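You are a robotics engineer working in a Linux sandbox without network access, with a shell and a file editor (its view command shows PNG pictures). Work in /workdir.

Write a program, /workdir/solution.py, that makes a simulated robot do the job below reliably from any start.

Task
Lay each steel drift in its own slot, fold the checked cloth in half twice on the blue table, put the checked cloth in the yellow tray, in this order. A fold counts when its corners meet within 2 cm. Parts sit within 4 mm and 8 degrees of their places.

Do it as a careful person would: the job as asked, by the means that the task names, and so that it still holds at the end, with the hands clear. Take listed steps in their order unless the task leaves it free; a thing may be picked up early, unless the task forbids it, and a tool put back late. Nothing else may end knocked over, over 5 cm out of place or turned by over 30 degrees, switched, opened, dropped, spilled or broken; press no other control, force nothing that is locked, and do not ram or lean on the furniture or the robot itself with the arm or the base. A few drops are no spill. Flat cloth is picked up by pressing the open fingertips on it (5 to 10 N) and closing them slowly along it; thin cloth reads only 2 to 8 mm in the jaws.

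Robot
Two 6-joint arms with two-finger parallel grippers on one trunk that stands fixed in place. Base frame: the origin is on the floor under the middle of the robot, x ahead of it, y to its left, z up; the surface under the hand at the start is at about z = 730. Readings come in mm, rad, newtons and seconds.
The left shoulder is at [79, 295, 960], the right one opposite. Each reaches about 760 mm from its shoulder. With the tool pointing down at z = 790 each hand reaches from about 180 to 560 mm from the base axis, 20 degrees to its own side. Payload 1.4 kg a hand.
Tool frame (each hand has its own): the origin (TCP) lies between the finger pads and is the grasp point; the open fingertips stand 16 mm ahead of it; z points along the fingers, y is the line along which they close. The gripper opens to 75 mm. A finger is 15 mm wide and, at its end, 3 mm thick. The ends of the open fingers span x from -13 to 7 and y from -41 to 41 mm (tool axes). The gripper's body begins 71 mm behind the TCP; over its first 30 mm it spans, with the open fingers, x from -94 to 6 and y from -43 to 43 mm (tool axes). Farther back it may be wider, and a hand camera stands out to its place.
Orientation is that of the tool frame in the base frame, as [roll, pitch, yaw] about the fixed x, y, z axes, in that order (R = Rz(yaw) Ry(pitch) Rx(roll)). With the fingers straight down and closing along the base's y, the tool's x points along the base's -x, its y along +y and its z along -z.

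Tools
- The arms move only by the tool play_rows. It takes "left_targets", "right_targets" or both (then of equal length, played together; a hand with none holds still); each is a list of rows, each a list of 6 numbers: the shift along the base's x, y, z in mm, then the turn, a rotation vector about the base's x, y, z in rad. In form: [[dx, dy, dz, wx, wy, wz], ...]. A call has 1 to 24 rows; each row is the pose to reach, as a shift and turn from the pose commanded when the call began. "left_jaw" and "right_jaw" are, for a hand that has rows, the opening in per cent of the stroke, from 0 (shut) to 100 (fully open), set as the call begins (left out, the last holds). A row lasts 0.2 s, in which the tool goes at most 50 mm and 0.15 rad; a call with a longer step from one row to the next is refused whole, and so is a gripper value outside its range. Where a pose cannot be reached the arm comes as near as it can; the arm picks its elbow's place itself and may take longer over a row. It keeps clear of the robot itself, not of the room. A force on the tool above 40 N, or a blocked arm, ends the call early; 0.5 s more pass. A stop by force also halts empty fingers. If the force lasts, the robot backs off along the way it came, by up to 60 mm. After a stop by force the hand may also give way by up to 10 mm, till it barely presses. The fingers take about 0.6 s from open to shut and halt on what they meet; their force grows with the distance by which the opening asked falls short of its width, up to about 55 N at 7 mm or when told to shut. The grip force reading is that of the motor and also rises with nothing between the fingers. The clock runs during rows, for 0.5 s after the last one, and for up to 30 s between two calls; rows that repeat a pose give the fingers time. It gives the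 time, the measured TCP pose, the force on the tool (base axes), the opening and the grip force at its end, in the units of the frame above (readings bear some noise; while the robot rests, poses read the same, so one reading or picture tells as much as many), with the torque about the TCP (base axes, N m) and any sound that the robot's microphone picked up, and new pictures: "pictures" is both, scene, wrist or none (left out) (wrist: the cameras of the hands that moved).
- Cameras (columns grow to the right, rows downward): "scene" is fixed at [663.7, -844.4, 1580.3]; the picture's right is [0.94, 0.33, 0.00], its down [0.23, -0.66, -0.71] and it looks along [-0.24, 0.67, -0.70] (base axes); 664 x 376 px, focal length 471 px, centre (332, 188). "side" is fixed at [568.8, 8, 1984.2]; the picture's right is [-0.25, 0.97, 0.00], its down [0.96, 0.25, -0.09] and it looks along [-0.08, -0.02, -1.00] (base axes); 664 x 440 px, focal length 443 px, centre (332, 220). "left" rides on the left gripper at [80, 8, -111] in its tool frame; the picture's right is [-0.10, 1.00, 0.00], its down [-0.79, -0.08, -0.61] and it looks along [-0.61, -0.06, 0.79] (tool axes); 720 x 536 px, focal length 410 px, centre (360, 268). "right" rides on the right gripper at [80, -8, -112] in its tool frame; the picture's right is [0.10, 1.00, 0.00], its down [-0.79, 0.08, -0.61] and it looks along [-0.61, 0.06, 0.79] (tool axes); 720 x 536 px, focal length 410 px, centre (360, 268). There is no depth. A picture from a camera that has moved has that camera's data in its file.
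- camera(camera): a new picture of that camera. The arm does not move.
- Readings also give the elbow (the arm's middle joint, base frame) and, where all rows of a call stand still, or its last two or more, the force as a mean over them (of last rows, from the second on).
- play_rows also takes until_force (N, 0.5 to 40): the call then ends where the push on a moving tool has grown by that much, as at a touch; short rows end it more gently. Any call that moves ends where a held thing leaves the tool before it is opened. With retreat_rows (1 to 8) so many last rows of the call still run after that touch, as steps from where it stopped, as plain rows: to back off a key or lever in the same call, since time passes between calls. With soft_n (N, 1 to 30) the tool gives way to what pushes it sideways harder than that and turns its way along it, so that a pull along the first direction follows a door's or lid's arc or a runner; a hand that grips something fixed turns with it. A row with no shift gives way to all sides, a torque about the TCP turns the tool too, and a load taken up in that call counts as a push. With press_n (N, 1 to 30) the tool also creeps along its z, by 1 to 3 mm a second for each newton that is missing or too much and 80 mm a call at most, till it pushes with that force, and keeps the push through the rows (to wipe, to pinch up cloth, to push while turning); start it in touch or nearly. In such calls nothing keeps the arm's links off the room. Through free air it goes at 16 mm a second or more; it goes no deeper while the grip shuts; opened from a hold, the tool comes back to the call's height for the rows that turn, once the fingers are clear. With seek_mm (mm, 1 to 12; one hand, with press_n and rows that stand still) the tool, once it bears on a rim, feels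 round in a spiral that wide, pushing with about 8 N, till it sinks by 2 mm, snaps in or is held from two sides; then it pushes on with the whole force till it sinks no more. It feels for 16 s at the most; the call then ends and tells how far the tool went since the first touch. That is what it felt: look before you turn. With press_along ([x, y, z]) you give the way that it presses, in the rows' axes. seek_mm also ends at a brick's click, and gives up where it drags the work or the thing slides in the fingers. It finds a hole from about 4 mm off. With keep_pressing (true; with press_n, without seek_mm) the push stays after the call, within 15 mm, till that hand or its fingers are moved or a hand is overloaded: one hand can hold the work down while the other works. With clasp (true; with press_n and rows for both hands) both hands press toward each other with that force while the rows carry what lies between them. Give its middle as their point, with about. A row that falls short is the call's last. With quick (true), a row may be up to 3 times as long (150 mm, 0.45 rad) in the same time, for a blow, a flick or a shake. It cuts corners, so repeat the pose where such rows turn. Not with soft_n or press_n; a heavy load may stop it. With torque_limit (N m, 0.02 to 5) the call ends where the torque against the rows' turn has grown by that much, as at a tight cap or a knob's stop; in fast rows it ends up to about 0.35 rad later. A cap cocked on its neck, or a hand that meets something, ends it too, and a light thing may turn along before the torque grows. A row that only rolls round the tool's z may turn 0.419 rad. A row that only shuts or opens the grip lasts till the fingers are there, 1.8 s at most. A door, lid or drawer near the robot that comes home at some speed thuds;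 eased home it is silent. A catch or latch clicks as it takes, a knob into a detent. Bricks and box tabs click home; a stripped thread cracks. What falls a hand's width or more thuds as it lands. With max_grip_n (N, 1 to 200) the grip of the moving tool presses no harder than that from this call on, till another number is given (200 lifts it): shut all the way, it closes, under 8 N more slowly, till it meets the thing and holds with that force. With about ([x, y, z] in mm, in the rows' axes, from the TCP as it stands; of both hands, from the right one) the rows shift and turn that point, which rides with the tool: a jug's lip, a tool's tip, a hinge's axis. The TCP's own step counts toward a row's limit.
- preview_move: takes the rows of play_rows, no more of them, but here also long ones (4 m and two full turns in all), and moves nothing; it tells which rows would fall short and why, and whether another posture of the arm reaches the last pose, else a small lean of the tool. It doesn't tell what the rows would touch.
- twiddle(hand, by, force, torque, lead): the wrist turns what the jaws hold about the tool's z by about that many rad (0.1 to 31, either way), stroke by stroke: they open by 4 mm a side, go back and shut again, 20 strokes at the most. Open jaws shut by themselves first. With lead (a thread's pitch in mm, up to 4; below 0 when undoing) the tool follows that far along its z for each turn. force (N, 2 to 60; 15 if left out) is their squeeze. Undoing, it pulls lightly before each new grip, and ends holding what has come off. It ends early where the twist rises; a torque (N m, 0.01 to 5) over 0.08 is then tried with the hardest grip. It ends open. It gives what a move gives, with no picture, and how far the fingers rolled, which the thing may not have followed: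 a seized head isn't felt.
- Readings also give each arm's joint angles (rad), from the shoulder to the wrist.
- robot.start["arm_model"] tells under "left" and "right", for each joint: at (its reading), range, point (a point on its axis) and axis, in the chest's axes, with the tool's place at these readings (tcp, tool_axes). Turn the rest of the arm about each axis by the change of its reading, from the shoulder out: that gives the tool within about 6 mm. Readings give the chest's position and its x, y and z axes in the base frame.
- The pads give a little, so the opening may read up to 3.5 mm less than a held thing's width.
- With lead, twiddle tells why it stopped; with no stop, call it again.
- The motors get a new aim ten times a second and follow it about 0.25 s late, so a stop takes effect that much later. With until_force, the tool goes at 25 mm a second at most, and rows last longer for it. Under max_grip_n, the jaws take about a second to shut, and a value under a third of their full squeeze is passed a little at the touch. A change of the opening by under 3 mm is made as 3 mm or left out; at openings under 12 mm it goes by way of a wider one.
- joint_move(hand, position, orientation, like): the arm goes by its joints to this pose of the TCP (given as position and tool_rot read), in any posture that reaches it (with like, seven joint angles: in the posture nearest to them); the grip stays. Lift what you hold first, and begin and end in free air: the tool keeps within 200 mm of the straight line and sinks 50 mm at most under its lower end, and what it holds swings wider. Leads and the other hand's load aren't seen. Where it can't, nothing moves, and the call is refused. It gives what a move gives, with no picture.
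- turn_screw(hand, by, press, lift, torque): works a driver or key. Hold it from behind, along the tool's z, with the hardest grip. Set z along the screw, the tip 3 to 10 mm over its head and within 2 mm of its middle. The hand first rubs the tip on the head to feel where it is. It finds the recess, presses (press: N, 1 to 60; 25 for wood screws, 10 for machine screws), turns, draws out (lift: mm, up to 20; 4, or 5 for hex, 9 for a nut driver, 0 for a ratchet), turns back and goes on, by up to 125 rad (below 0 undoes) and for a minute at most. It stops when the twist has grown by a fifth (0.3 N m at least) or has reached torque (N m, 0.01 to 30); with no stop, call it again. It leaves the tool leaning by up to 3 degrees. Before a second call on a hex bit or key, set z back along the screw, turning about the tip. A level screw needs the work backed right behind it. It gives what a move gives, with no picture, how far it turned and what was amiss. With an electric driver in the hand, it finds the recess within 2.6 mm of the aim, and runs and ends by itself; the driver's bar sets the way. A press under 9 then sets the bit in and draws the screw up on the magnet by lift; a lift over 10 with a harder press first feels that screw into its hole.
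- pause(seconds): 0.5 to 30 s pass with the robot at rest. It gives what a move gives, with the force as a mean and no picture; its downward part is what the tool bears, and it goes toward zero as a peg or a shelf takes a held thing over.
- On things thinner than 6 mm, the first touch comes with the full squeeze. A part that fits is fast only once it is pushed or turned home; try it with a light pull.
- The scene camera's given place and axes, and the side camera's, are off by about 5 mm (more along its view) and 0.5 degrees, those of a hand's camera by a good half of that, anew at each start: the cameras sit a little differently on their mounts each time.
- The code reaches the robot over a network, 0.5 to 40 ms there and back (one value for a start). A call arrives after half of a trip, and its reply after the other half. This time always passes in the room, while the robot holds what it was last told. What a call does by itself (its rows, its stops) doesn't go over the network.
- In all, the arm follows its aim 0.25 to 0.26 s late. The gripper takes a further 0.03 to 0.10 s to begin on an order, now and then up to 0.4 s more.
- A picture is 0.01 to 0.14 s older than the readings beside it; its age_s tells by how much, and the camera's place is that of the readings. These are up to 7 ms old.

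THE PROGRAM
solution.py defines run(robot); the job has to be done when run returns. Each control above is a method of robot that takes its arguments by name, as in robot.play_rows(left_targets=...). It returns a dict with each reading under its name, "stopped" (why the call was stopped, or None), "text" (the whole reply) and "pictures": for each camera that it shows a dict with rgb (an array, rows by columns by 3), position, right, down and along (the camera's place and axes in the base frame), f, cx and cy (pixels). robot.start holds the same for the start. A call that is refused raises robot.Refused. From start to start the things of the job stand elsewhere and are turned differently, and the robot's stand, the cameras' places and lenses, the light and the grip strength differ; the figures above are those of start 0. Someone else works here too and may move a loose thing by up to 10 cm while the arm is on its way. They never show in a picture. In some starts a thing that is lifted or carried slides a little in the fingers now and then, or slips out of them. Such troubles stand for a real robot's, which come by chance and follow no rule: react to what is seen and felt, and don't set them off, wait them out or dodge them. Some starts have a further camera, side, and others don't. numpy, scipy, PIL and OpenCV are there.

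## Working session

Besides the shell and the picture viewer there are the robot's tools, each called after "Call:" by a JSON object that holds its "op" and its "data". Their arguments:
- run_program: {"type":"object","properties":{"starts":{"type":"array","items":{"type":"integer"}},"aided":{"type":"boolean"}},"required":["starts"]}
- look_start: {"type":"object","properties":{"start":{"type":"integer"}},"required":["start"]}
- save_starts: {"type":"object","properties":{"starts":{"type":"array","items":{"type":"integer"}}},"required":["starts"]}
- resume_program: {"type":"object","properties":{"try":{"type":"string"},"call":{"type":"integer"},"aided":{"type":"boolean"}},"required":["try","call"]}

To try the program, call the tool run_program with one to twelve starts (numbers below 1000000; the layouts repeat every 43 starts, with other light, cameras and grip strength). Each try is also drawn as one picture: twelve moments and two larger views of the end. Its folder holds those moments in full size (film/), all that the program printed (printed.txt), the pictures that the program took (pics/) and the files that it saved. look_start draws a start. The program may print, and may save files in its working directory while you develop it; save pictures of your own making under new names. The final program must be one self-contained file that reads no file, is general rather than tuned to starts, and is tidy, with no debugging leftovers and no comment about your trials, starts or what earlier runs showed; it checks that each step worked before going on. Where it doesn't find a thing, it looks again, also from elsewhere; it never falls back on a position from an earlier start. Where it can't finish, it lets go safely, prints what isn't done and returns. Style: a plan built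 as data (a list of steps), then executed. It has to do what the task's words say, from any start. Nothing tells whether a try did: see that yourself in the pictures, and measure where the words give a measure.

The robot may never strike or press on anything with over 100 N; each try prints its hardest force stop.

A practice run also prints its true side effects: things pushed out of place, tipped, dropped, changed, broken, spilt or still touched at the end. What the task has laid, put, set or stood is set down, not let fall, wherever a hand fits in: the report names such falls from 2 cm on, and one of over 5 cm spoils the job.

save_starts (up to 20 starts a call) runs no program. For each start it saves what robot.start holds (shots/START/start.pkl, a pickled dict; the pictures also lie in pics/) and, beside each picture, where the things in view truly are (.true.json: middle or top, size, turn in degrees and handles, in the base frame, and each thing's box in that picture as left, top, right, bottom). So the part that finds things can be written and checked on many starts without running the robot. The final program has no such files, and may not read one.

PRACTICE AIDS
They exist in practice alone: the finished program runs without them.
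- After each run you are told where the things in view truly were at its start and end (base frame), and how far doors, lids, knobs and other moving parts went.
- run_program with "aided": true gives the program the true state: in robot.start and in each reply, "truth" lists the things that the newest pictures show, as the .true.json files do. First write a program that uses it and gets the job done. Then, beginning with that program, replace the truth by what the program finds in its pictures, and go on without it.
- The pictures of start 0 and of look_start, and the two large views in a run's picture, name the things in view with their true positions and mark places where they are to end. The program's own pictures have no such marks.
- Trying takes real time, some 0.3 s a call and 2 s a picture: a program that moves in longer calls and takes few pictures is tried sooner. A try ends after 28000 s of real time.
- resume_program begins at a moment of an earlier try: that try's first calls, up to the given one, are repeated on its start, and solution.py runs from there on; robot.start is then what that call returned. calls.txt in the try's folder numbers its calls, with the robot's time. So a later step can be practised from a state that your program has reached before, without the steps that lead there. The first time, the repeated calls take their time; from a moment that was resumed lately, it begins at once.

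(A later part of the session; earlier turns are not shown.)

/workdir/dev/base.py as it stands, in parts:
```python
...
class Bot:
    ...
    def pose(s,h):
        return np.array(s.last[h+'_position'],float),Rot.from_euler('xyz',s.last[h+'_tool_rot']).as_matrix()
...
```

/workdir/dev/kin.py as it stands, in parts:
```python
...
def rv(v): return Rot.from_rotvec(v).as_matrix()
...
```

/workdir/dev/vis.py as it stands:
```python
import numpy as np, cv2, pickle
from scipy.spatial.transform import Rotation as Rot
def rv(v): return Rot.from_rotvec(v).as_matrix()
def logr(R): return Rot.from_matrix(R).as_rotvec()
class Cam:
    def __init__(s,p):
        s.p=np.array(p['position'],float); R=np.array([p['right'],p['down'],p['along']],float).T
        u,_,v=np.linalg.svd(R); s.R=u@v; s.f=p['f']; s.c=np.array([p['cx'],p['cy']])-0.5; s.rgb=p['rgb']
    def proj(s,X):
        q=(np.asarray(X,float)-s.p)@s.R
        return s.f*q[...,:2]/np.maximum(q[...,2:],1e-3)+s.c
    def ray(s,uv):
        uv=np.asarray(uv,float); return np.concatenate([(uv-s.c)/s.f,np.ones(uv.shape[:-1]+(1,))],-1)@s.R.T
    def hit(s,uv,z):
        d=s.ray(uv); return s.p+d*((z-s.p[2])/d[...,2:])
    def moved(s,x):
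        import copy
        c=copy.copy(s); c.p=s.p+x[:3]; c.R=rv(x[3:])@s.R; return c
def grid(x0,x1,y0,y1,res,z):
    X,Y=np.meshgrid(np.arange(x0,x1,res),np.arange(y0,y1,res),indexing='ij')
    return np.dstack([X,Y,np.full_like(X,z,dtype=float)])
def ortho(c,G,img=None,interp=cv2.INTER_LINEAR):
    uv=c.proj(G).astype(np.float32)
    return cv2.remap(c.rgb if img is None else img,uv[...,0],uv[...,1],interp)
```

View /workdir/dev/m1.png

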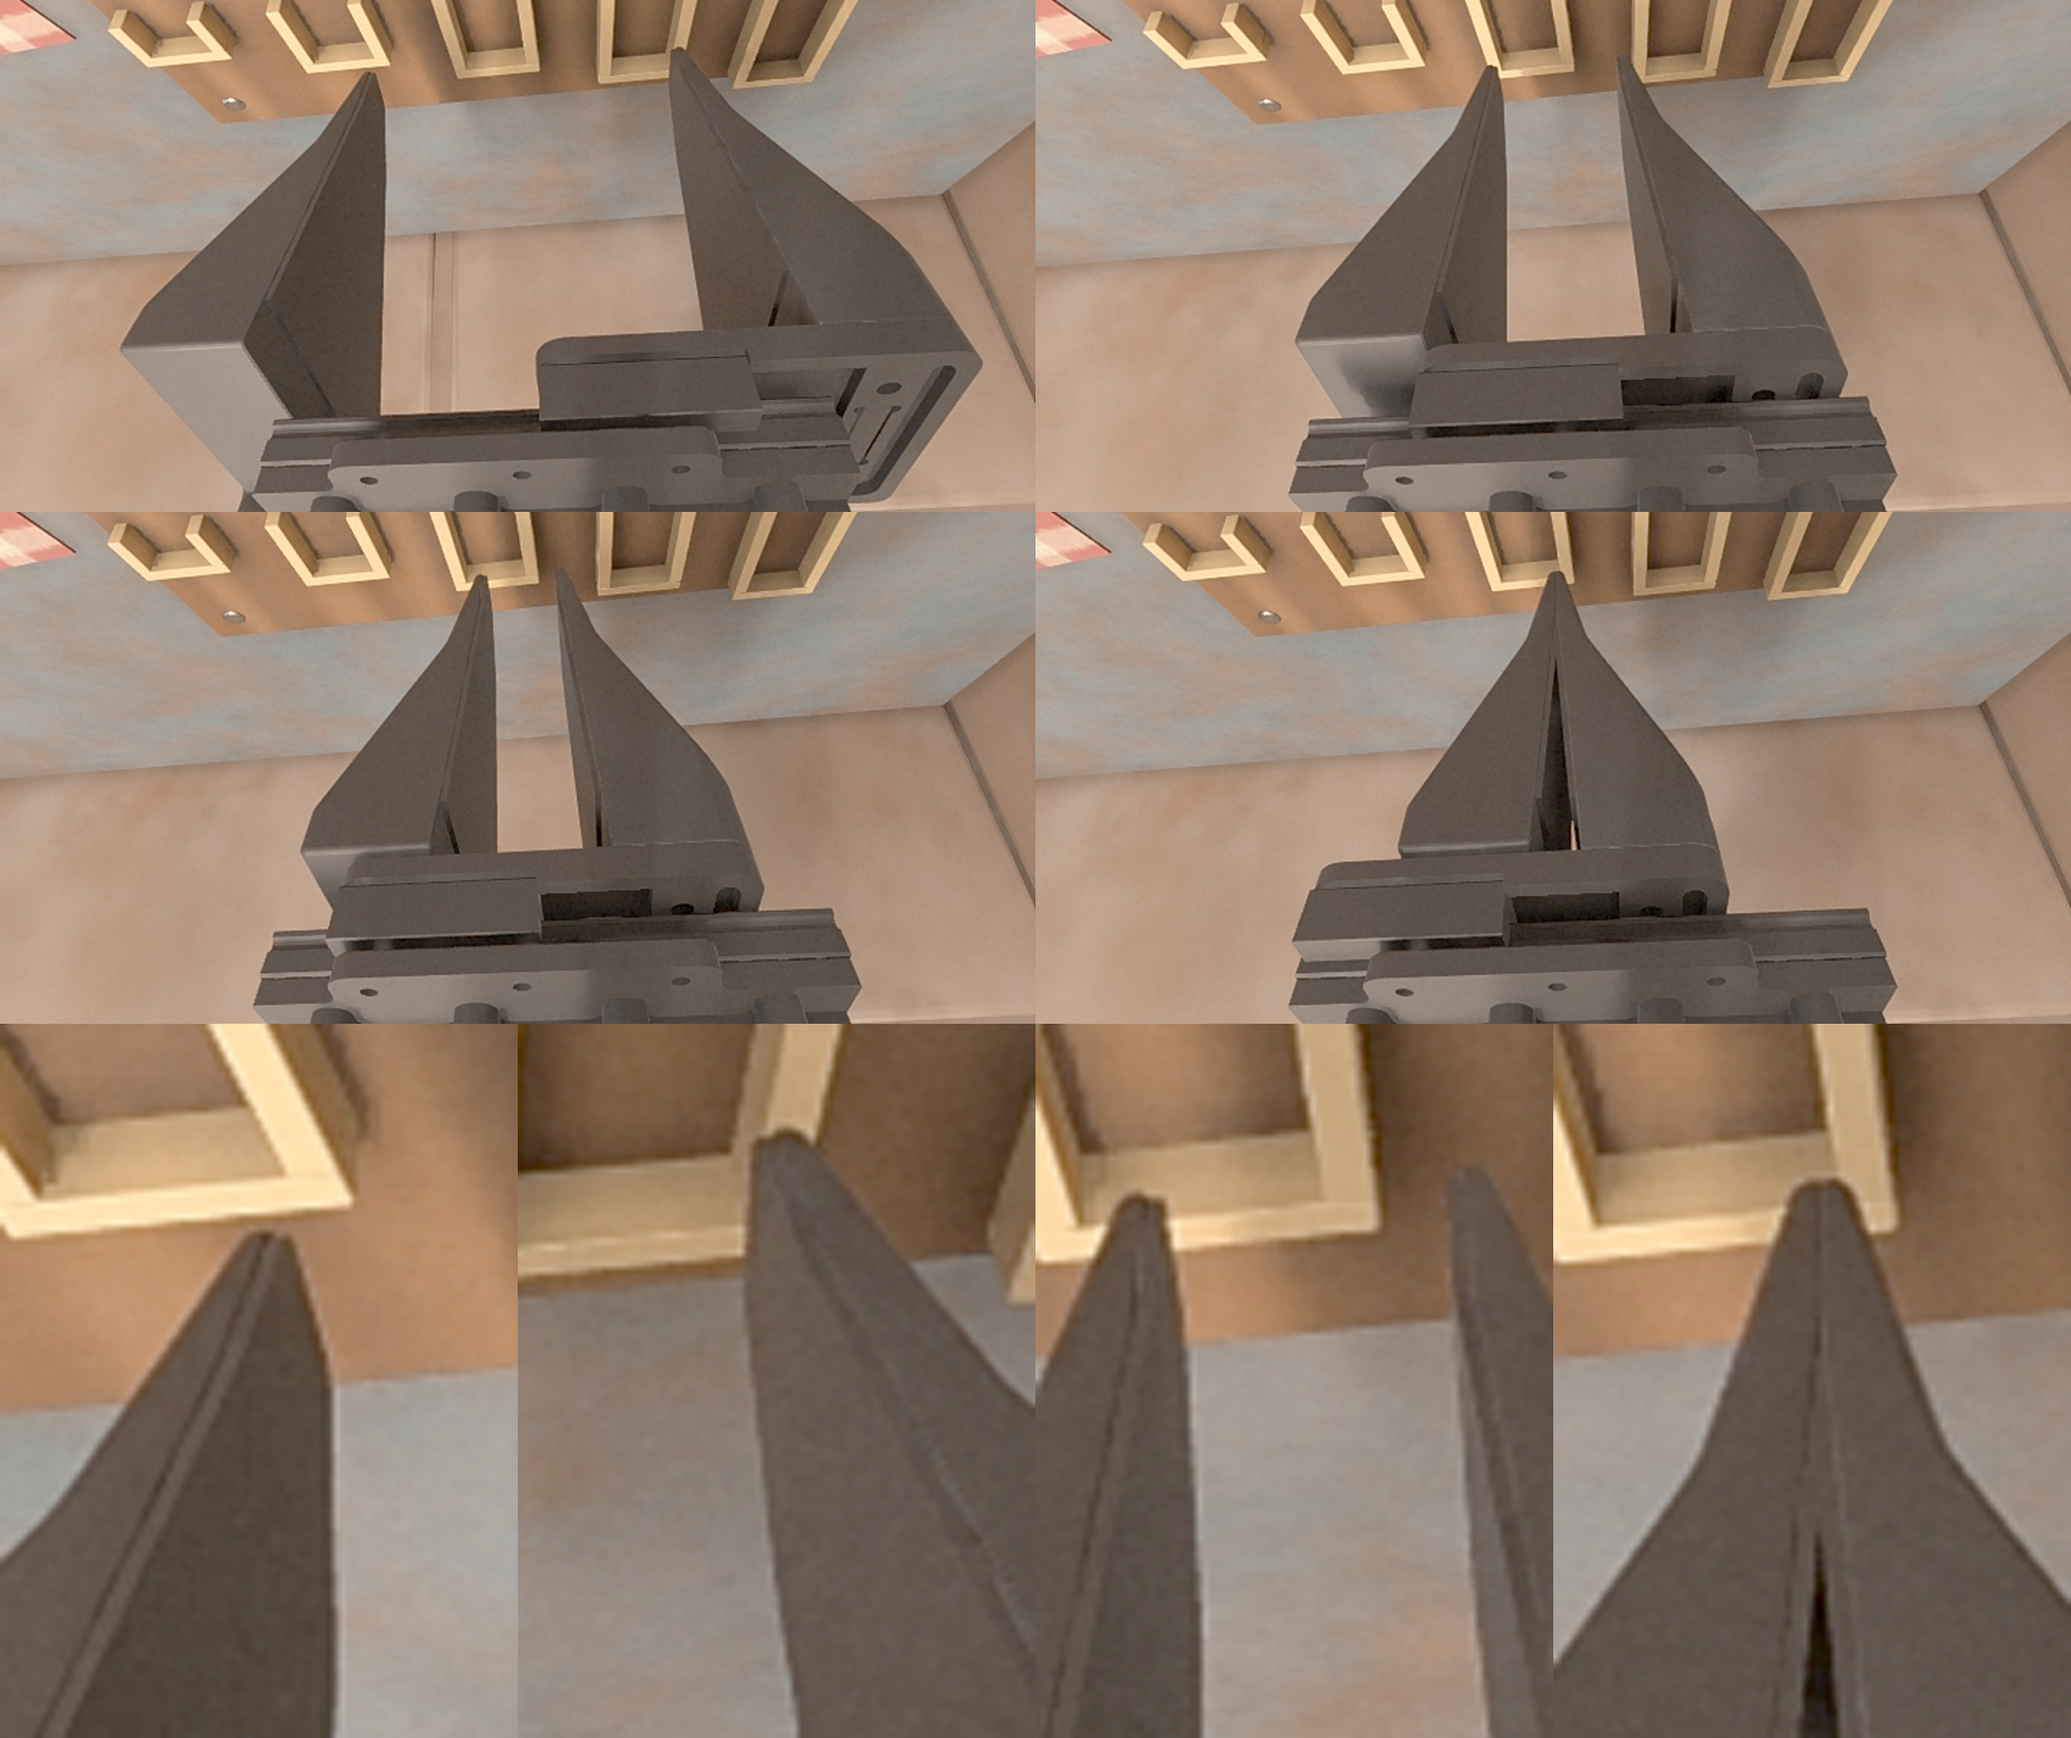

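```bash
cd /workdir; cat > dev/edge.py <<'E'
from vis import *
def blur(a,s): return cv2.GaussianBlur(a,(0,0),s)
def logimg(rgb): return np.log(blur(rgb.astype(np.float32),0.7)+12)
def sample(img,uv):
    uv=np.asarray(uv,np.float32)
    out=cv2.remap(img,uv.reshape(len(uv),-1,2),None,cv2.INTER_LINEAR,borderMode=cv2.BORDER_REPLICATE)
    return out.reshape(uv.shape[:-1]+img.shape[2:])
def split(a,b,step):
    n=max(1,int(round(np.linalg.norm(np.subtract(b,a))/step)))
    t=np.linspace(0,1,n+1)[:,None]; P=np.array(a)*(1-t)+np.array(b)*t
    return np.stack([P[:-1],P[1:]],1)
def profiles(img,seg,reach,sign=0):
    """seg (N,2,2) -> normals, strength (N,2*reach*2+1) at half-pixel steps"""
    d=seg[:,1]-seg[:,0]; n=np.c_[-d[:,1],d[:,0]]/np.linalg.norm(d,axis=1)[:,None]
    t=np.linspace(.1,.9,7); o=np.arange(-2*reach-2,2*reach+3)/2
    uv=seg[:,None,None,0]+t[None,:,None,None]*d[:,None,None]+o[None,None,:,None]*n[:,None,None]
    v=sample(img,uv).mean(1); g=v[:,4:]-v[:,:-4]
    if np.any(sign): return n,np.maximum(g.mean(2)*np.reshape(sign,(-1,1)),0)
    return n,np.sqrt((g*g).mean(2))
def measure(img,seg,reach,sign=0):
    n,S=profiles(img,seg,reach,sign)
    k=np.clip(S.argmax(1),1,S.shape[1]-2); i=np.arange(len(k))
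    a,b,c=S[i,k-1],S[i,k],S[i,k+1]
    off=(k+np.clip((a-c)/(2*(a-2*b+c)-1e-9),-1,1)-2*reach)/2
    return n,seg.mean(1)+n*off[:,None],b
E
cat > dev/t8.py <<'E'
import sys; sys.path.insert(0,'dev')
from edge import *
from scipy.optimize import least_squares
np.set_printoptions(suppress=True,precision=2,linewidth=200)
def toolcam(o,h):
    c=Cam(o['pictures'][h]); P=np.array(o[h+'_position']); RR=Rot.from_euler('xyz',o[h+'_tool_rot']).as_matrix()
    c.p=(c.p-P)@RR; c.R=RR.T@c.R; return c
M=[]
for s in range(60):
    o=pickle.load(open(f'shots/{s}/start.pkl','rb'))
    for h in('left','right'):
        c=toolcam(o,h); M.append(np.r_[c.p,np.degrees(logr(c.R)),c.f,c.c])
M=np.array(M); print(M[::2].mean(0),M[::2].std(0)); print(M[1::2].mean(0),M[1::2].std(0))
log=pickle.load(open('runs/006_start26/log.pkl','rb'))
c=toolcam(log[25][2],'left')
def px(u,v,k): return np.array([(u-1044*(k%2))/1.45,(v-516*(k//2))/1.45+180])-0.15
W=[74.9,30.1,17,0]
obs={'tip':[(373,73,0,-1),(683,48,0,1),(1570,576,3,0)],'B':[(333,135,0,-1),(745,112,0,1),(1540,648,3,-1),(1599,643,3,1),(1467,133,1,-1),(1675,118,1,1)],
 'C':[(147,307,0,-1),(905,243,0,1),(1421,808,3,-1),(1718,797,3,1),(1322,302,1,-1)],'D':[(122,350,0,-1),(1411,858,3,-1),(1306,345,1,-1),(304,858,2,-1)],'E':[(388,113,0,-1),(674,88,0,1),(1517,100,1,-1),(1631,88,1,1)]}
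for n,O in obs.items():
    f=lambda x: np.concatenate([c.proj([x[0],sg*(W[k]/2+x[1])+x[3],x[2]])-px(u,v,k) for u,v,k,sg in O]+[[x[3]*(10 if n=='D' else .01)]])
    r=least_squares(f,[0,3,0,0]); print(n,r.x,abs(r.fun).max())
E
python3 dev/t8.py
```

```text
[  80.05    7.83 -110.97  -28.44  -31.36   91.77  409.6   359.5   267.5 ] [0.37 0.3  0.44 0.07 0.07 0.06 0.   0.   0.  ]
[  80.05   -7.78 -111.99  -30.57  -27.72   81.1   409.6   359.5   267.5 ] [0.69 0.68 0.19 0.06 0.07 0.07 0.   0.   0.  ]
tip [-5.97  5.95 30.93  0.  ] 0.6239824665981644
B [  3.73   6.58 -11.74   1.27] 4.981483775850904
C [  2.18  24.32 -50.74  -1.24] 10.041235086277368
D [  4.91  23.64 -61.32  -0.  ] 2.6207060133656626
E [-7.61 -0.16 15.24  0.68] 3.217763511091647
```

```bash
cd /workdir; cat > dev/t8.py <<'E'
import sys; sys.path.insert(0,'dev')
from edge import *
from scipy.optimize import least_squares
from scipy.sparse import lil_matrix
np.set_printoptions(suppress=True,precision=2,linewidth=200)
def toolcam(o,h):
    c=Cam(o['pictures'][h]); P=np.array(o[h+'_position']); RR=Rot.from_euler('xyz',o[h+'_tool_rot']).as_matrix()
    c.p=np.array([80.05,7.83,-110.97] if h=='left' else [80.05,-7.78,-112.]); c.R=rv(np.radians([-28.44,-31.36,91.77] if h=='left' else [-30.57,-27.72,81.1])); return c
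D=[]
for s in range(24):
    o=pickle.load(open(f'shots/{s}/start.pkl','rb'))
    for h in('left','right'): D.append((2*s+(h=='right'),toolcam(o,h),75.))
n=48
for r in (26,6,1):
    log=pickle.load(open(f'runs/006_start{r}/log.pkl','rb'))
    for i in (25,26,27,28,29): D.append((n,toolcam(log[i][2],'left'),log[i][2]['left_gripper_width']))
    n+=1
imgs=[logimg(c.rgb) for _,c,_ in D]
# F,E,T2,T1,B,C,D
V=np.array([[-40,0,-35],[-7.6,0,15.5],[2,0,16],[2,2,16],[3.7,6.6,-11.7],[4.5,24,-53],[4.9,23.6,-61.3]],float)
V0=V.copy(); N=[4,1,1,3,4]
def segs(V,c,w):
    out=[];sg=[]
    for s in(-1,1):
        P=V+[0,w/2,0]; P=P*[1,s,1]
        for i,k in enumerate(N):
            if w<25 and i<2: k=0
            t=np.linspace(0.02,.98 if i<4 else .85,k+1)[:,None]; Q=P[i]*(1-t)+P[i+1]*t
            out+=list(np.stack([Q[:-1],Q[1:]],1)); sg+=[s]*k
    return c.proj(np.array(out)),np.array(sg)
X=np.zeros((n,6))
for it,reach in enumerate((10,8,5,3,3,2)):
    Ms=[]
    for (k,c,w),im in zip(D,imgs):
        sg,s=segs(V,c.moved(X[k]),w); Ms.append(measure(im,sg,reach,-s))
    def f(x):
        Vv=x[:21].reshape(7,3); Xx=x[21:].reshape(n,6); r=[]
        for (k,c,w),(nn,p,st) in zip(D,Ms):
            sg,s=segs(Vv,c.moved(Xx[k]),w); r.append(((sg.mean(1)-p)*nn).sum(1)*np.clip(st/0.15,0,1)*2)
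        pr=np.full((7,3),3.); pr[:3,1]=.3; pr[1:4,2]=.3; pr[0]=[10,.5,1]
        return np.concatenate(r+[((Vv-V0)/pr).ravel(),(Xx/[2,2,2,.004,.004,.004]).ravel()])
    x=np.r_[V.ravel(),X.ravel()]; m=len(f(x)); Sp=lil_matrix((m,len(x))); a=0
    for (k,c,w),M in zip(D,Ms): Sp[a:a+len(M[0]),:21]=1; Sp[a:a+len(M[0]),21+6*k:27+6*k]=1; a+=len(M[0])
    for j in range(len(x)): Sp[a+j,j]=1
    r=least_squares(f,x,jac_sparsity=Sp,loss='soft_l1',x_scale='jac',max_nfev=25); V=r.x[:21].reshape(7,3); X=r.x[21:].reshape(n,6)
    print(reach,np.median(abs(r.fun[:a]))/2,np.percentile(abs(r.fun[:a]),90)/2)
print(V); print(X[:48:2].mean(0),X[1:48:2].mean(0),X[:48,:3].std(0),np.degrees(X[:48,3:].std(0))); print(X[48:,:3],np.degrees(X[48:,3:]))
ims=[]
for j in (0,1,50,52):
    k,c,w=D[j]; im=cv2.resize(c.rgb,None,fx=2,fy=2)
    for a,b in segs(V,c.moved(X[k]),w)[0]: cv2.line(im,tuple(((a*2+.5)*16).astype(int)),tuple(((b*2+.5)*16).astype(int)),(0,255,0),1,cv2.LINE_AA,4)
    ims.append(im[380:860,220:1220])
cv2.imwrite('dev/m1.png',np.vstack([np.hstack(ims[:2]),np.hstack(ims[2:])])[:,:,::-1])
E
time python3 dev/t8.py
```

```text
10 0.34091091403911883 2.5392245740672137
8 0.1702692395933924 1.0343104864984969
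5 0.1367373253340578 0.7059270102380982
3 0.12976498171041118 0.6033710554472388
3 0.13025203493353243 0.5848324323066261
2 0.11987950985883863 0.5551856251892662
[[-49.3    1.89 -34.87]
 [ -5.2   -0.4   15.4 ]
 [  5.42   0.43  15.76]
 [  6.21   2.39  15.83]
 [  6.49   7.14 -11.96]
 [  7.23  23.52 -52.97]
 [  4.9   23.6  -61.3 ]]
[-0.12 -0.77  0.46 -0.   -0.   -0.  ] [ 0.21 -0.17  0.96  0.    0.   -0.  ] [2.16 1.6  2.74] [0.49 0.13 0.14]
[[ 2.74 -0.95 -1.25]
 [-0.47  1.69  1.28]
 [-3.   -0.4   0.22]] [[ 0.19  0.19 -0.23]
 [ 0.01  0.07 -0.12]
 [-0.28  0.25 -0.14]]
real	1m0.858s
user	0m59.971s
sys	0m0.957s
```

View /workdir/dev/m1.png

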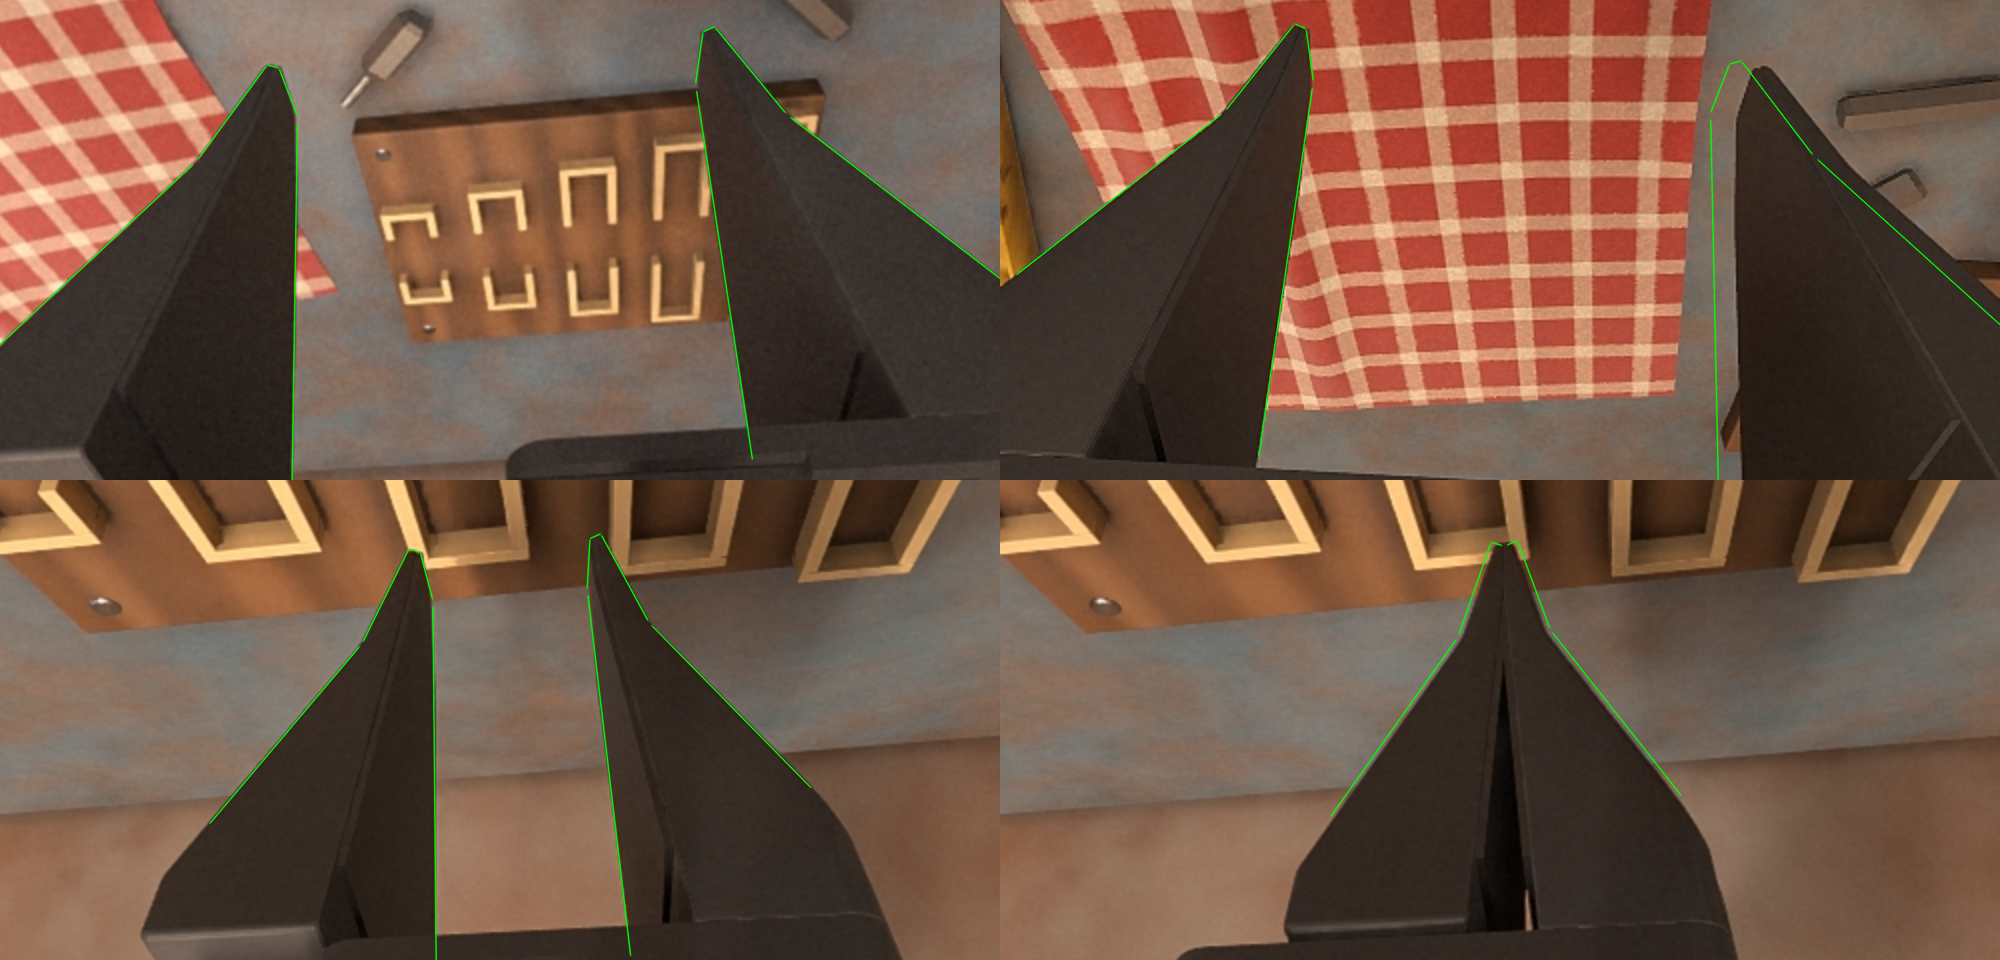

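```bash
cd /workdir; mkdir -p src; cat > src/10_geom.py <<'E'
import copy

import cv2
import numpy as np
from scipy.ndimage import gaussian_filter1d
from scipy.optimize import least_squares
from scipy.spatial.transform import Rotation

TABLE = 730.0
UP = np.array([0.0, 0.0, 1.0])


class Trouble(Exception):
    """A step cannot be finished."""


# ---------------------------------------------------------------- geometry

def rot(vector):
    return cv2.Rodrigues(np.asarray(vector, float))[0]


def rotvec(matrix):
    return Rotation.from_matrix(matrix).as_rotvec()


def norm(v):
    return np.linalg.norm(v, axis=-1)


def unit(v):
    return np.asarray(v, float) / (norm(v)[..., None] + 1e-12)


def heading(v):
    return np.arctan2(v[1], v[0])


def wrap(angle, period=2 * np.pi):
    return (angle + period / 2) % period - period / 2


def at(xy, z):
    return np.array([xy[0], xy[1], z], float)


class Pose:
    """A frame: origin p and axes in the columns of R."""

    def __init__(self, p, R):
        self.p, self.R = np.array(p, float), np.array(R, float)

    def __call__(self, points):
        return np.asarray(points, float) @ self.R.T + self.p

    def __mul__(self, other):
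        return Pose(self(other.p), self.R @ other.R)

    def inv(self):
        return Pose(-self.R.T @ self.p, self.R.T)

    def moved(self, step):
        """Shifted by step[:3] and turned by step[3:], both in the outer axes."""
        return Pose(self.p + step[:3], rot(step[3:]) @ self.R)

    def shifted(self, shift):
        return Pose(self.p + shift, self.R)

    def step_to(self, other):
        return np.r_[other.p - self.p, rotvec(other.R @ self.R.T)]

    @property
    def yaw(self):
        return heading(self.R[:, 0])


def flat_pose(p, yaw):
    return Pose(p, rot(UP * yaw))


# ---------------------------------------------------------------- pictures

def blur(image, sigma):
    return cv2.GaussianBlur(image, (0, 0), sigma)


def masked_blur(image, weight, sigma):
    return blur(image * weight, sigma) / (blur(weight, sigma) + 1e-4)


def disk(radius):
    return cv2.getStructuringElement(cv2.MORPH_ELLIPSE, (2 * radius + 1,) * 2)


def sample(image, uv, border=cv2.BORDER_CONSTANT):
    uv = np.asarray(uv, np.float32)
    out = cv2.remap(image, uv.reshape(len(uv), -1, 2), None, cv2.INTER_LINEAR, borderMode=border)
    return out.reshape(uv.shape[:-1] + image.shape[2:])


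def fill(mask, uv, value=1):
    """Paint the convex hull of image points."""
    hull = cv2.convexHull(np.clip(uv * 8, -3e4, 3e4).astype(np.int32).reshape(-1, 2))
    cv2.fillConvexPoly(mask, hull, value, shift=3)
    return mask


class View:
    """A picture with its pinhole camera."""

    def __init__(self, picture):
        u, _, vt = np.linalg.svd(np.array([picture[k] for k in ("right", "down", "along")], float).T)
        self.pose = Pose(picture["position"], u @ vt)
        self.f = picture["f"]
        self.centre = np.array([picture["cx"], picture["cy"]]) - 0.5
        self.rgb = np.asarray(picture["rgb"])[..., :3]
        self.log = np.log(blur(self.rgb.astype(np.float32), 0.7) + 8)
        self.hidden = self.blank()

    def blank(self):
        return np.zeros(self.rgb.shape[:2], np.uint8)

    def seen_from(self, pose):
        view = copy.copy(self)
        view.pose = pose
        return view

    def project(self, points):
        q = (np.asarray(points, float) - self.pose.p) @ self.pose.R
        return self.f * q[..., :2] / np.maximum(q[..., 2:], 5.0) + self.centre

    def hit(self, uv, z):
        """Where the rays through these pixels meet the level plane at height z."""
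        uv = np.asarray(uv, float)
        ray = np.concatenate([(uv - self.centre) / self.f, np.ones(uv.shape[:-1] + (1,))], -1) @ self.pose.R.T
        return self.pose.p + ray * (z - self.pose.p[2]) / np.minimum(ray[..., 2:], -1e-3)

    def shows(self, points, hidden=None):
        free = (self.hidden if hidden is None else hidden) == 0
        return sample(free.astype(np.float32), self.project(points)) > 0.99


# ---------------------------------------------------------------- fitting models to edges

def pieces(a, b, length):
    """The line from a to b, cut into pieces of about this length."""
    t = np.linspace(0, 1, max(1, round(norm(np.subtract(b, a)) / length)) + 1)[:, None]
    points = np.asarray(a) * (1 - t) + np.asarray(b) * t
    return np.stack([points[:-1], points[1:]], 1)


def normals(segments):
    along = unit(segments[:, 1] - segments[:, 0])
    return np.c_[-along[:, 1], along[:, 0]]


def edge_strength(view, segments, polarity, reach):
    """Contrast (0 to 1) across each segment, at half-pixel offsets along its normal."""
    offsets = np.arange(-2 * reach - 2, 2 * reach + 3) / 2
    t = np.linspace(0.1, 0.9, 7)[None, :, None]
    line = segments[:, None, 0] * (1 - t) + segments[:, None, 1] * t
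    uv = line[:, :, None] + offsets[None, None, :, None] * normals(segments)[:, None, None]
    profile = sample(view.log, uv, cv2.BORDER_REPLICATE).mean(1)
    slope = profile[:, 4:] - profile[:, :-4]
    contrast = np.sqrt((slope ** 2).mean(2))
    contrast[slope.mean(2) * polarity[:, None] < 0] = 0
    return contrast / (contrast + 0.08)


def fit_edges(view, outline, place, sigma, rounds=3, search=1.0):
    """Fit a model's edges to a picture.

    outline(x) gives the visible edge pieces and their polarity, place(x, pieces) their pixels;
    x starts at zero with standard deviations sigma. Returns x, its covariance, and the pieces
    with the contrast found on each.
    """
    rng = np.random.default_rng(0)
    sigma = np.asarray(sigma, float)
    x = np.zeros(len(sigma))
    for turn in range(rounds + 1):
        edges, polarity = outline(x * sigma)
        if len(edges) < 4:
            return x * sigma, np.diag(sigma ** 2), edges, np.zeros(len(edges))
        segments = place(x * sigma, edges)
        n = normals(segments)
        jac = np.stack([((place((x + 0.01 * e) * sigma, edges) - segments).mean(1) * n).sum(1) / 0.01
                        for e in np.eye(len(x))], 1)
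        spread = search * 0.35 ** turn if turn < rounds else 0.0
        width = spread * np.median(norm(jac))
        reach = int(np.clip(3 * spread * np.percentile(norm(jac), 90), 4, 60))
        strength = edge_strength(view, segments, polarity, reach)
        weight = np.clip(norm(segments[:, 1] - segments[:, 0]) / 14, 0, 1.5)
        rows = np.arange(len(edges))

        def index(offset):
            return np.clip(np.rint(2 * (offset + reach)).astype(int), 0, 4 * reach)

        step, cloud = np.zeros(len(x)), np.eye(len(x)) * spread ** 2
        for k in range(9 if width > 0.5 else 0):
            soft = gaussian_filter1d(strength ** 2, max(1.0, 0.5 * width * 0.7 ** k), axis=1)
            trials = step + rng.standard_normal((500 if k else 3000, len(x))) @ np.linalg.cholesky(cloud).T
            trials[0] = step
            score = soft[rows, index(trials @ jac.T)] @ weight - 0.1 * ((x + trials) ** 2).sum(1)
            best = trials[np.argsort(-score)[:25]]
            step = best[0]
            cloud = 1.3 * (best - step).T @ (best - step) / 25 + 1e-9 * np.eye(len(x))
        offsets = np.arange(-2 * reach, 2 * reach + 1) / 2
        for window in (1.5, 1.2, 1.0, 1.0):
            near = np.exp(-0.5 * ((offsets - (jac @ step)[:, None]) / window) ** 2)
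            contrast = 0.08 * strength / (1 - strength)
            peak = np.clip((contrast * near).argmax(1), 1, 4 * reach - 1)
            for _ in range(2):
                peak = np.clip(peak + np.sign(contrast[rows, peak + 1] - contrast[rows, peak - 1]).astype(int)
                               * (contrast[rows, peak] < np.maximum(contrast[rows, peak + 1], contrast[rows, peak - 1])),
                               1, 4 * reach - 1)
            a, b, c = (contrast[rows, peak + i] for i in (-1, 0, 1))
            target = offsets[peak] + 0.5 * np.clip((c - a) / (2 * np.maximum(2 * b - a - c, 1e-6)), -1, 1)
            trust = 8 * weight * strength[rows, peak] ** 2 / (1 + ((target - jac @ step) / window) ** 2) ** 2
            information = jac.T @ (jac * trust[:, None]) + np.eye(len(x))
            step = np.linalg.solve(information, jac.T @ (trust * target) - x)
        x = x + step
    found = strength[rows, index(jac @ step)]
    return x * sigma, np.linalg.inv(information) * np.outer(sigma, sigma), edges, found
E
cat > dev/t9.py <<'E'
import sys,pickle,time; exec(open('src/10_geom.py').read())
np.set_printoptions(suppress=True,precision=2,linewidth=200)
LEN=[62,84,106,128,150]
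def brackets(g):
    floor,h,t,w,pitch,gap,cl=g
    E=[];B=[]
    for i,L in enumerate(LEN):
        y=(i-2)*pitch; e=L/2+cl
        for s in(-1,1):
            P=np.array([(gap/2,-w/2-t),(e+t,-w/2-t),(e+t,w/2+t),(gap/2,w/2+t),(gap/2,w/2),(e,w/2),(e,-w/2),(gap/2,-w/2)])*[s,1]+[0,y]
            for k in range(8):
                a,b=P[k],P[(k+1)%8]; n=[1+i//2+(i>0),2,1+i//2+(i>0),1][k%4]
                for z in(floor,floor+h): E+=list(pieces(at(a,z),at(b,z),norm(a-b)/n))
                E.append(np.array([at(a,floor),at(a,floor+h)]))
            for q in([0,1,6,7],[1,2,5,6],[2,3,4,5]): B.append([at(P[k],z) for k in q for z in(floor,floor+h)])
    return np.array(E),np.array(B)
def outline(v,pose,g):
    E,B=brackets(g); m=v.blank()
    for b in v.project(pose(B)): fill(m,b)
    s=v.project(pose(E)); n=normals(s); mid=s.mean(1); mf=m.astype(np.float32)
    pol=sample(mf,mid+1.8*n)-sample(mf,mid-1.8*n)
    ok=(abs(pol)>0.95)&v.shows(pose(E)).all(1)&(norm(s[:,1]-s[:,0])>4)
    return np.nonzero(ok)[0],pol[ok]
V=np.array([[-49.3,1.89,-34.87],[-5.2,-.4,15.4],[5.42,.43,15.76],[6.21,2.39,15.83],[6.49,7.14,-11.96],[7.23,23.52,-52.97],[4.9,23.6,-61.3]])
run='runs/006_start26'
log=pickle.load(open(run+'/log.pkl','rb')); st,D=pickle.load(open(run+'/poses.pkl','rb'))
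g=np.array([742,8,4,20.6,48.5,36,1.2]); board=flat_pose([591,237,0],0)
views=[]
for d in D:
    if d['h']!='left' or d['i'] in(9,21): continue
    v=View(log[d['i']][2]['pictures']['left']); v.pose=Pose(d['tp'],d['tR'])
    for p in [np.array([[248,208],[280,240],[280,536],[0,536],[0,400],[50,400]]),np.array([[462,192],[448,215],[465,400],[700,420],[650,330]]),np.array([[0,395],[720,385],[720,536],[0,536]])]: fill(v.hidden,p)
    v.hidden=cv2.dilate(v.hidden,disk(8))
    E,_=brackets(g)
    def bp(x): return board.moved(np.r_[x[0],x[1],0,0,0,x[2]])
    t0=time.time()
    x,C,e,f=fit_edges(v,lambda x:outline(v,bp(x),g),lambda x,e:v.project(bp(x)(E[e])),[6,6,.02])
    print(d['i'],x,len(e),f.mean().round(2) if len(e) else 0,round(time.time()-t0,2))
    if len(e)>60 and f.mean()>.6: views.append(v); board=bp(x)
sys.path.insert(0,'dev'); from edge import measure
X=np.zeros((len(views),6))
for it in range(4):
    Ms=[]
    for v,x in zip(views,X):
        vv=v.seen_from(v.pose.moved(x)); e,pol=outline(vv,board,g); E,_=brackets(g)
        Ms.append((e,)+measure(v.log,vv.project(board(E[e])),3 if it<2 else 2,pol))
    def f(p):
        E,_=brackets(p[:7]); E=board.moved(np.r_[p[7],p[8],0,0,0,p[9]])(E); Xx=p[10:].reshape(-1,6)
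        r=[((v.seen_from(v.pose.moved(x)).project(E[e]).mean(1)-q)*n).sum(1)*np.clip(s/.2,0,1)*3 for v,x,(e,n,q,s) in zip(views,Xx,Ms)]
        return np.concatenate(r+[(Xx/[1,1,1,.003,.003,.003]).ravel()])
    r=least_squares(f,np.r_[g,0,0,0,X.ravel()],loss='soft_l1',x_scale='jac',max_nfev=10); p=r.x; g=p[:7]; X=p[10:].reshape(-1,6); board=board.moved(np.r_[p[7],p[8],0,0,0,p[9]])
    print(g,board.p,np.degrees(board.yaw),np.median(abs(r.fun))/3)
print(X[:,:3].T)
ims=[]
for v,x,M in list(zip(views,X,Ms))[-2:]:
    im=cv2.resize(v.rgb,None,fx=2.8,fy=2.8,interpolation=cv2.INTER_CUBIC)
    for a,b in v.seen_from(v.pose.moved(x)).project(board(brackets(g)[0][M[0]])): cv2.line(im,tuple(((a*2.8+.9)*16).astype(int)),tuple(((b*2.8+.9)*16).astype(int)),(0,255,0),1,cv2.LINE_AA,4)
    ims.append(im[:800])
cv2.imwrite('dev/m1.png',ims[-1][:,:,::-1])
E
time python3 dev/t9.py
```

```text
0 [-2.66  4.13  0.  ] 109 0.86 0.07
5 [-0.4   0.34  0.  ] 48 0.71 0.04
6 [-1.18  0.02  0.01] 163 0.63 0.09
7 [ 0.99 -2.81 -0.01] 109 0.73 0.06
8 [1.61 1.75 0.  ] 112 0.68 0.07
10 [-2.76  4.71  0.01] 133 0.67 0.07
11 [ 2.47 -8.56  0.  ] 17 0.64 0.03
12 [-0.58 -2.78 -0.  ] 188 0.7 0.08
13 [ 2.63 -0.99 -0.  ] 99 0.79 0.06
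14 [ 0.01  0.82 -0.  ] 86 0.81 0.05
15 [-0.95  0.71  0.  ] 74 0.78 0.05
16 [-1.23 -0.27  0.  ] 69 0.75 0.05
17 [ 3.53 -2.15 -0.01] 29 0.8 0.04
18 [-1.29 -0.38  0.  ] 137 0.62 0.07
19 [ 0.16 -3.93 -0.  ] 105 0.64 0.06
20 [ 4.97  2.36 -0.  ] 53 0.8 0.04
22 [ 0.    2.25 -0.  ] 101 0.77 0.05
23 [2.29 0.03 0.  ] 118 0.69 0.06
24 [0.49 0.71 0.02] 127 0.31 0.08
25 [ 0.46 -0.32  0.01] 123 0.33 0.07
[742.37   7.83   4.04  20.38  48.66  36.64   1.91] [587.61 240.33   0.  ] 0.10842762732736037 0.20230107997767074
[742.67   7.88   3.97  20.33  48.58  36.78   2.07] [587.31 240.42   0.  ] 0.05391727810662776 0.1886276449897779
[745.33   7.81   3.93  20.11  48.08  36.37   1.5 ] [584.04 240.73   0.  ] 0.05315442494445414 0.16046995826541968
[745.35   7.81   3.93  20.11  48.07  36.35   1.49] [584.   240.73   0.  ] 0.050624620007846094 0.1544561319520296
[[ 0.09 -0.17 -0.18  0.77  0.03  0.19 -0.78 -0.47 -0.52  0.14  0.09  0.    0.34  0.41]
 [ 0.22 -0.53  0.06 -0.11 -0.48 -0.87  0.6  -0.23 -0.25 -0.09 -0.45  1.12  0.68  0.64]
 [-1.49 -0.52  0.02 -1.79  0.3  -0.21  0.91  0.27  0.68  0.66 -0.59  1.37  0.57 -1.23]]
real	0m15.723s
user	0m19.081s
sys	0m0.192s
```

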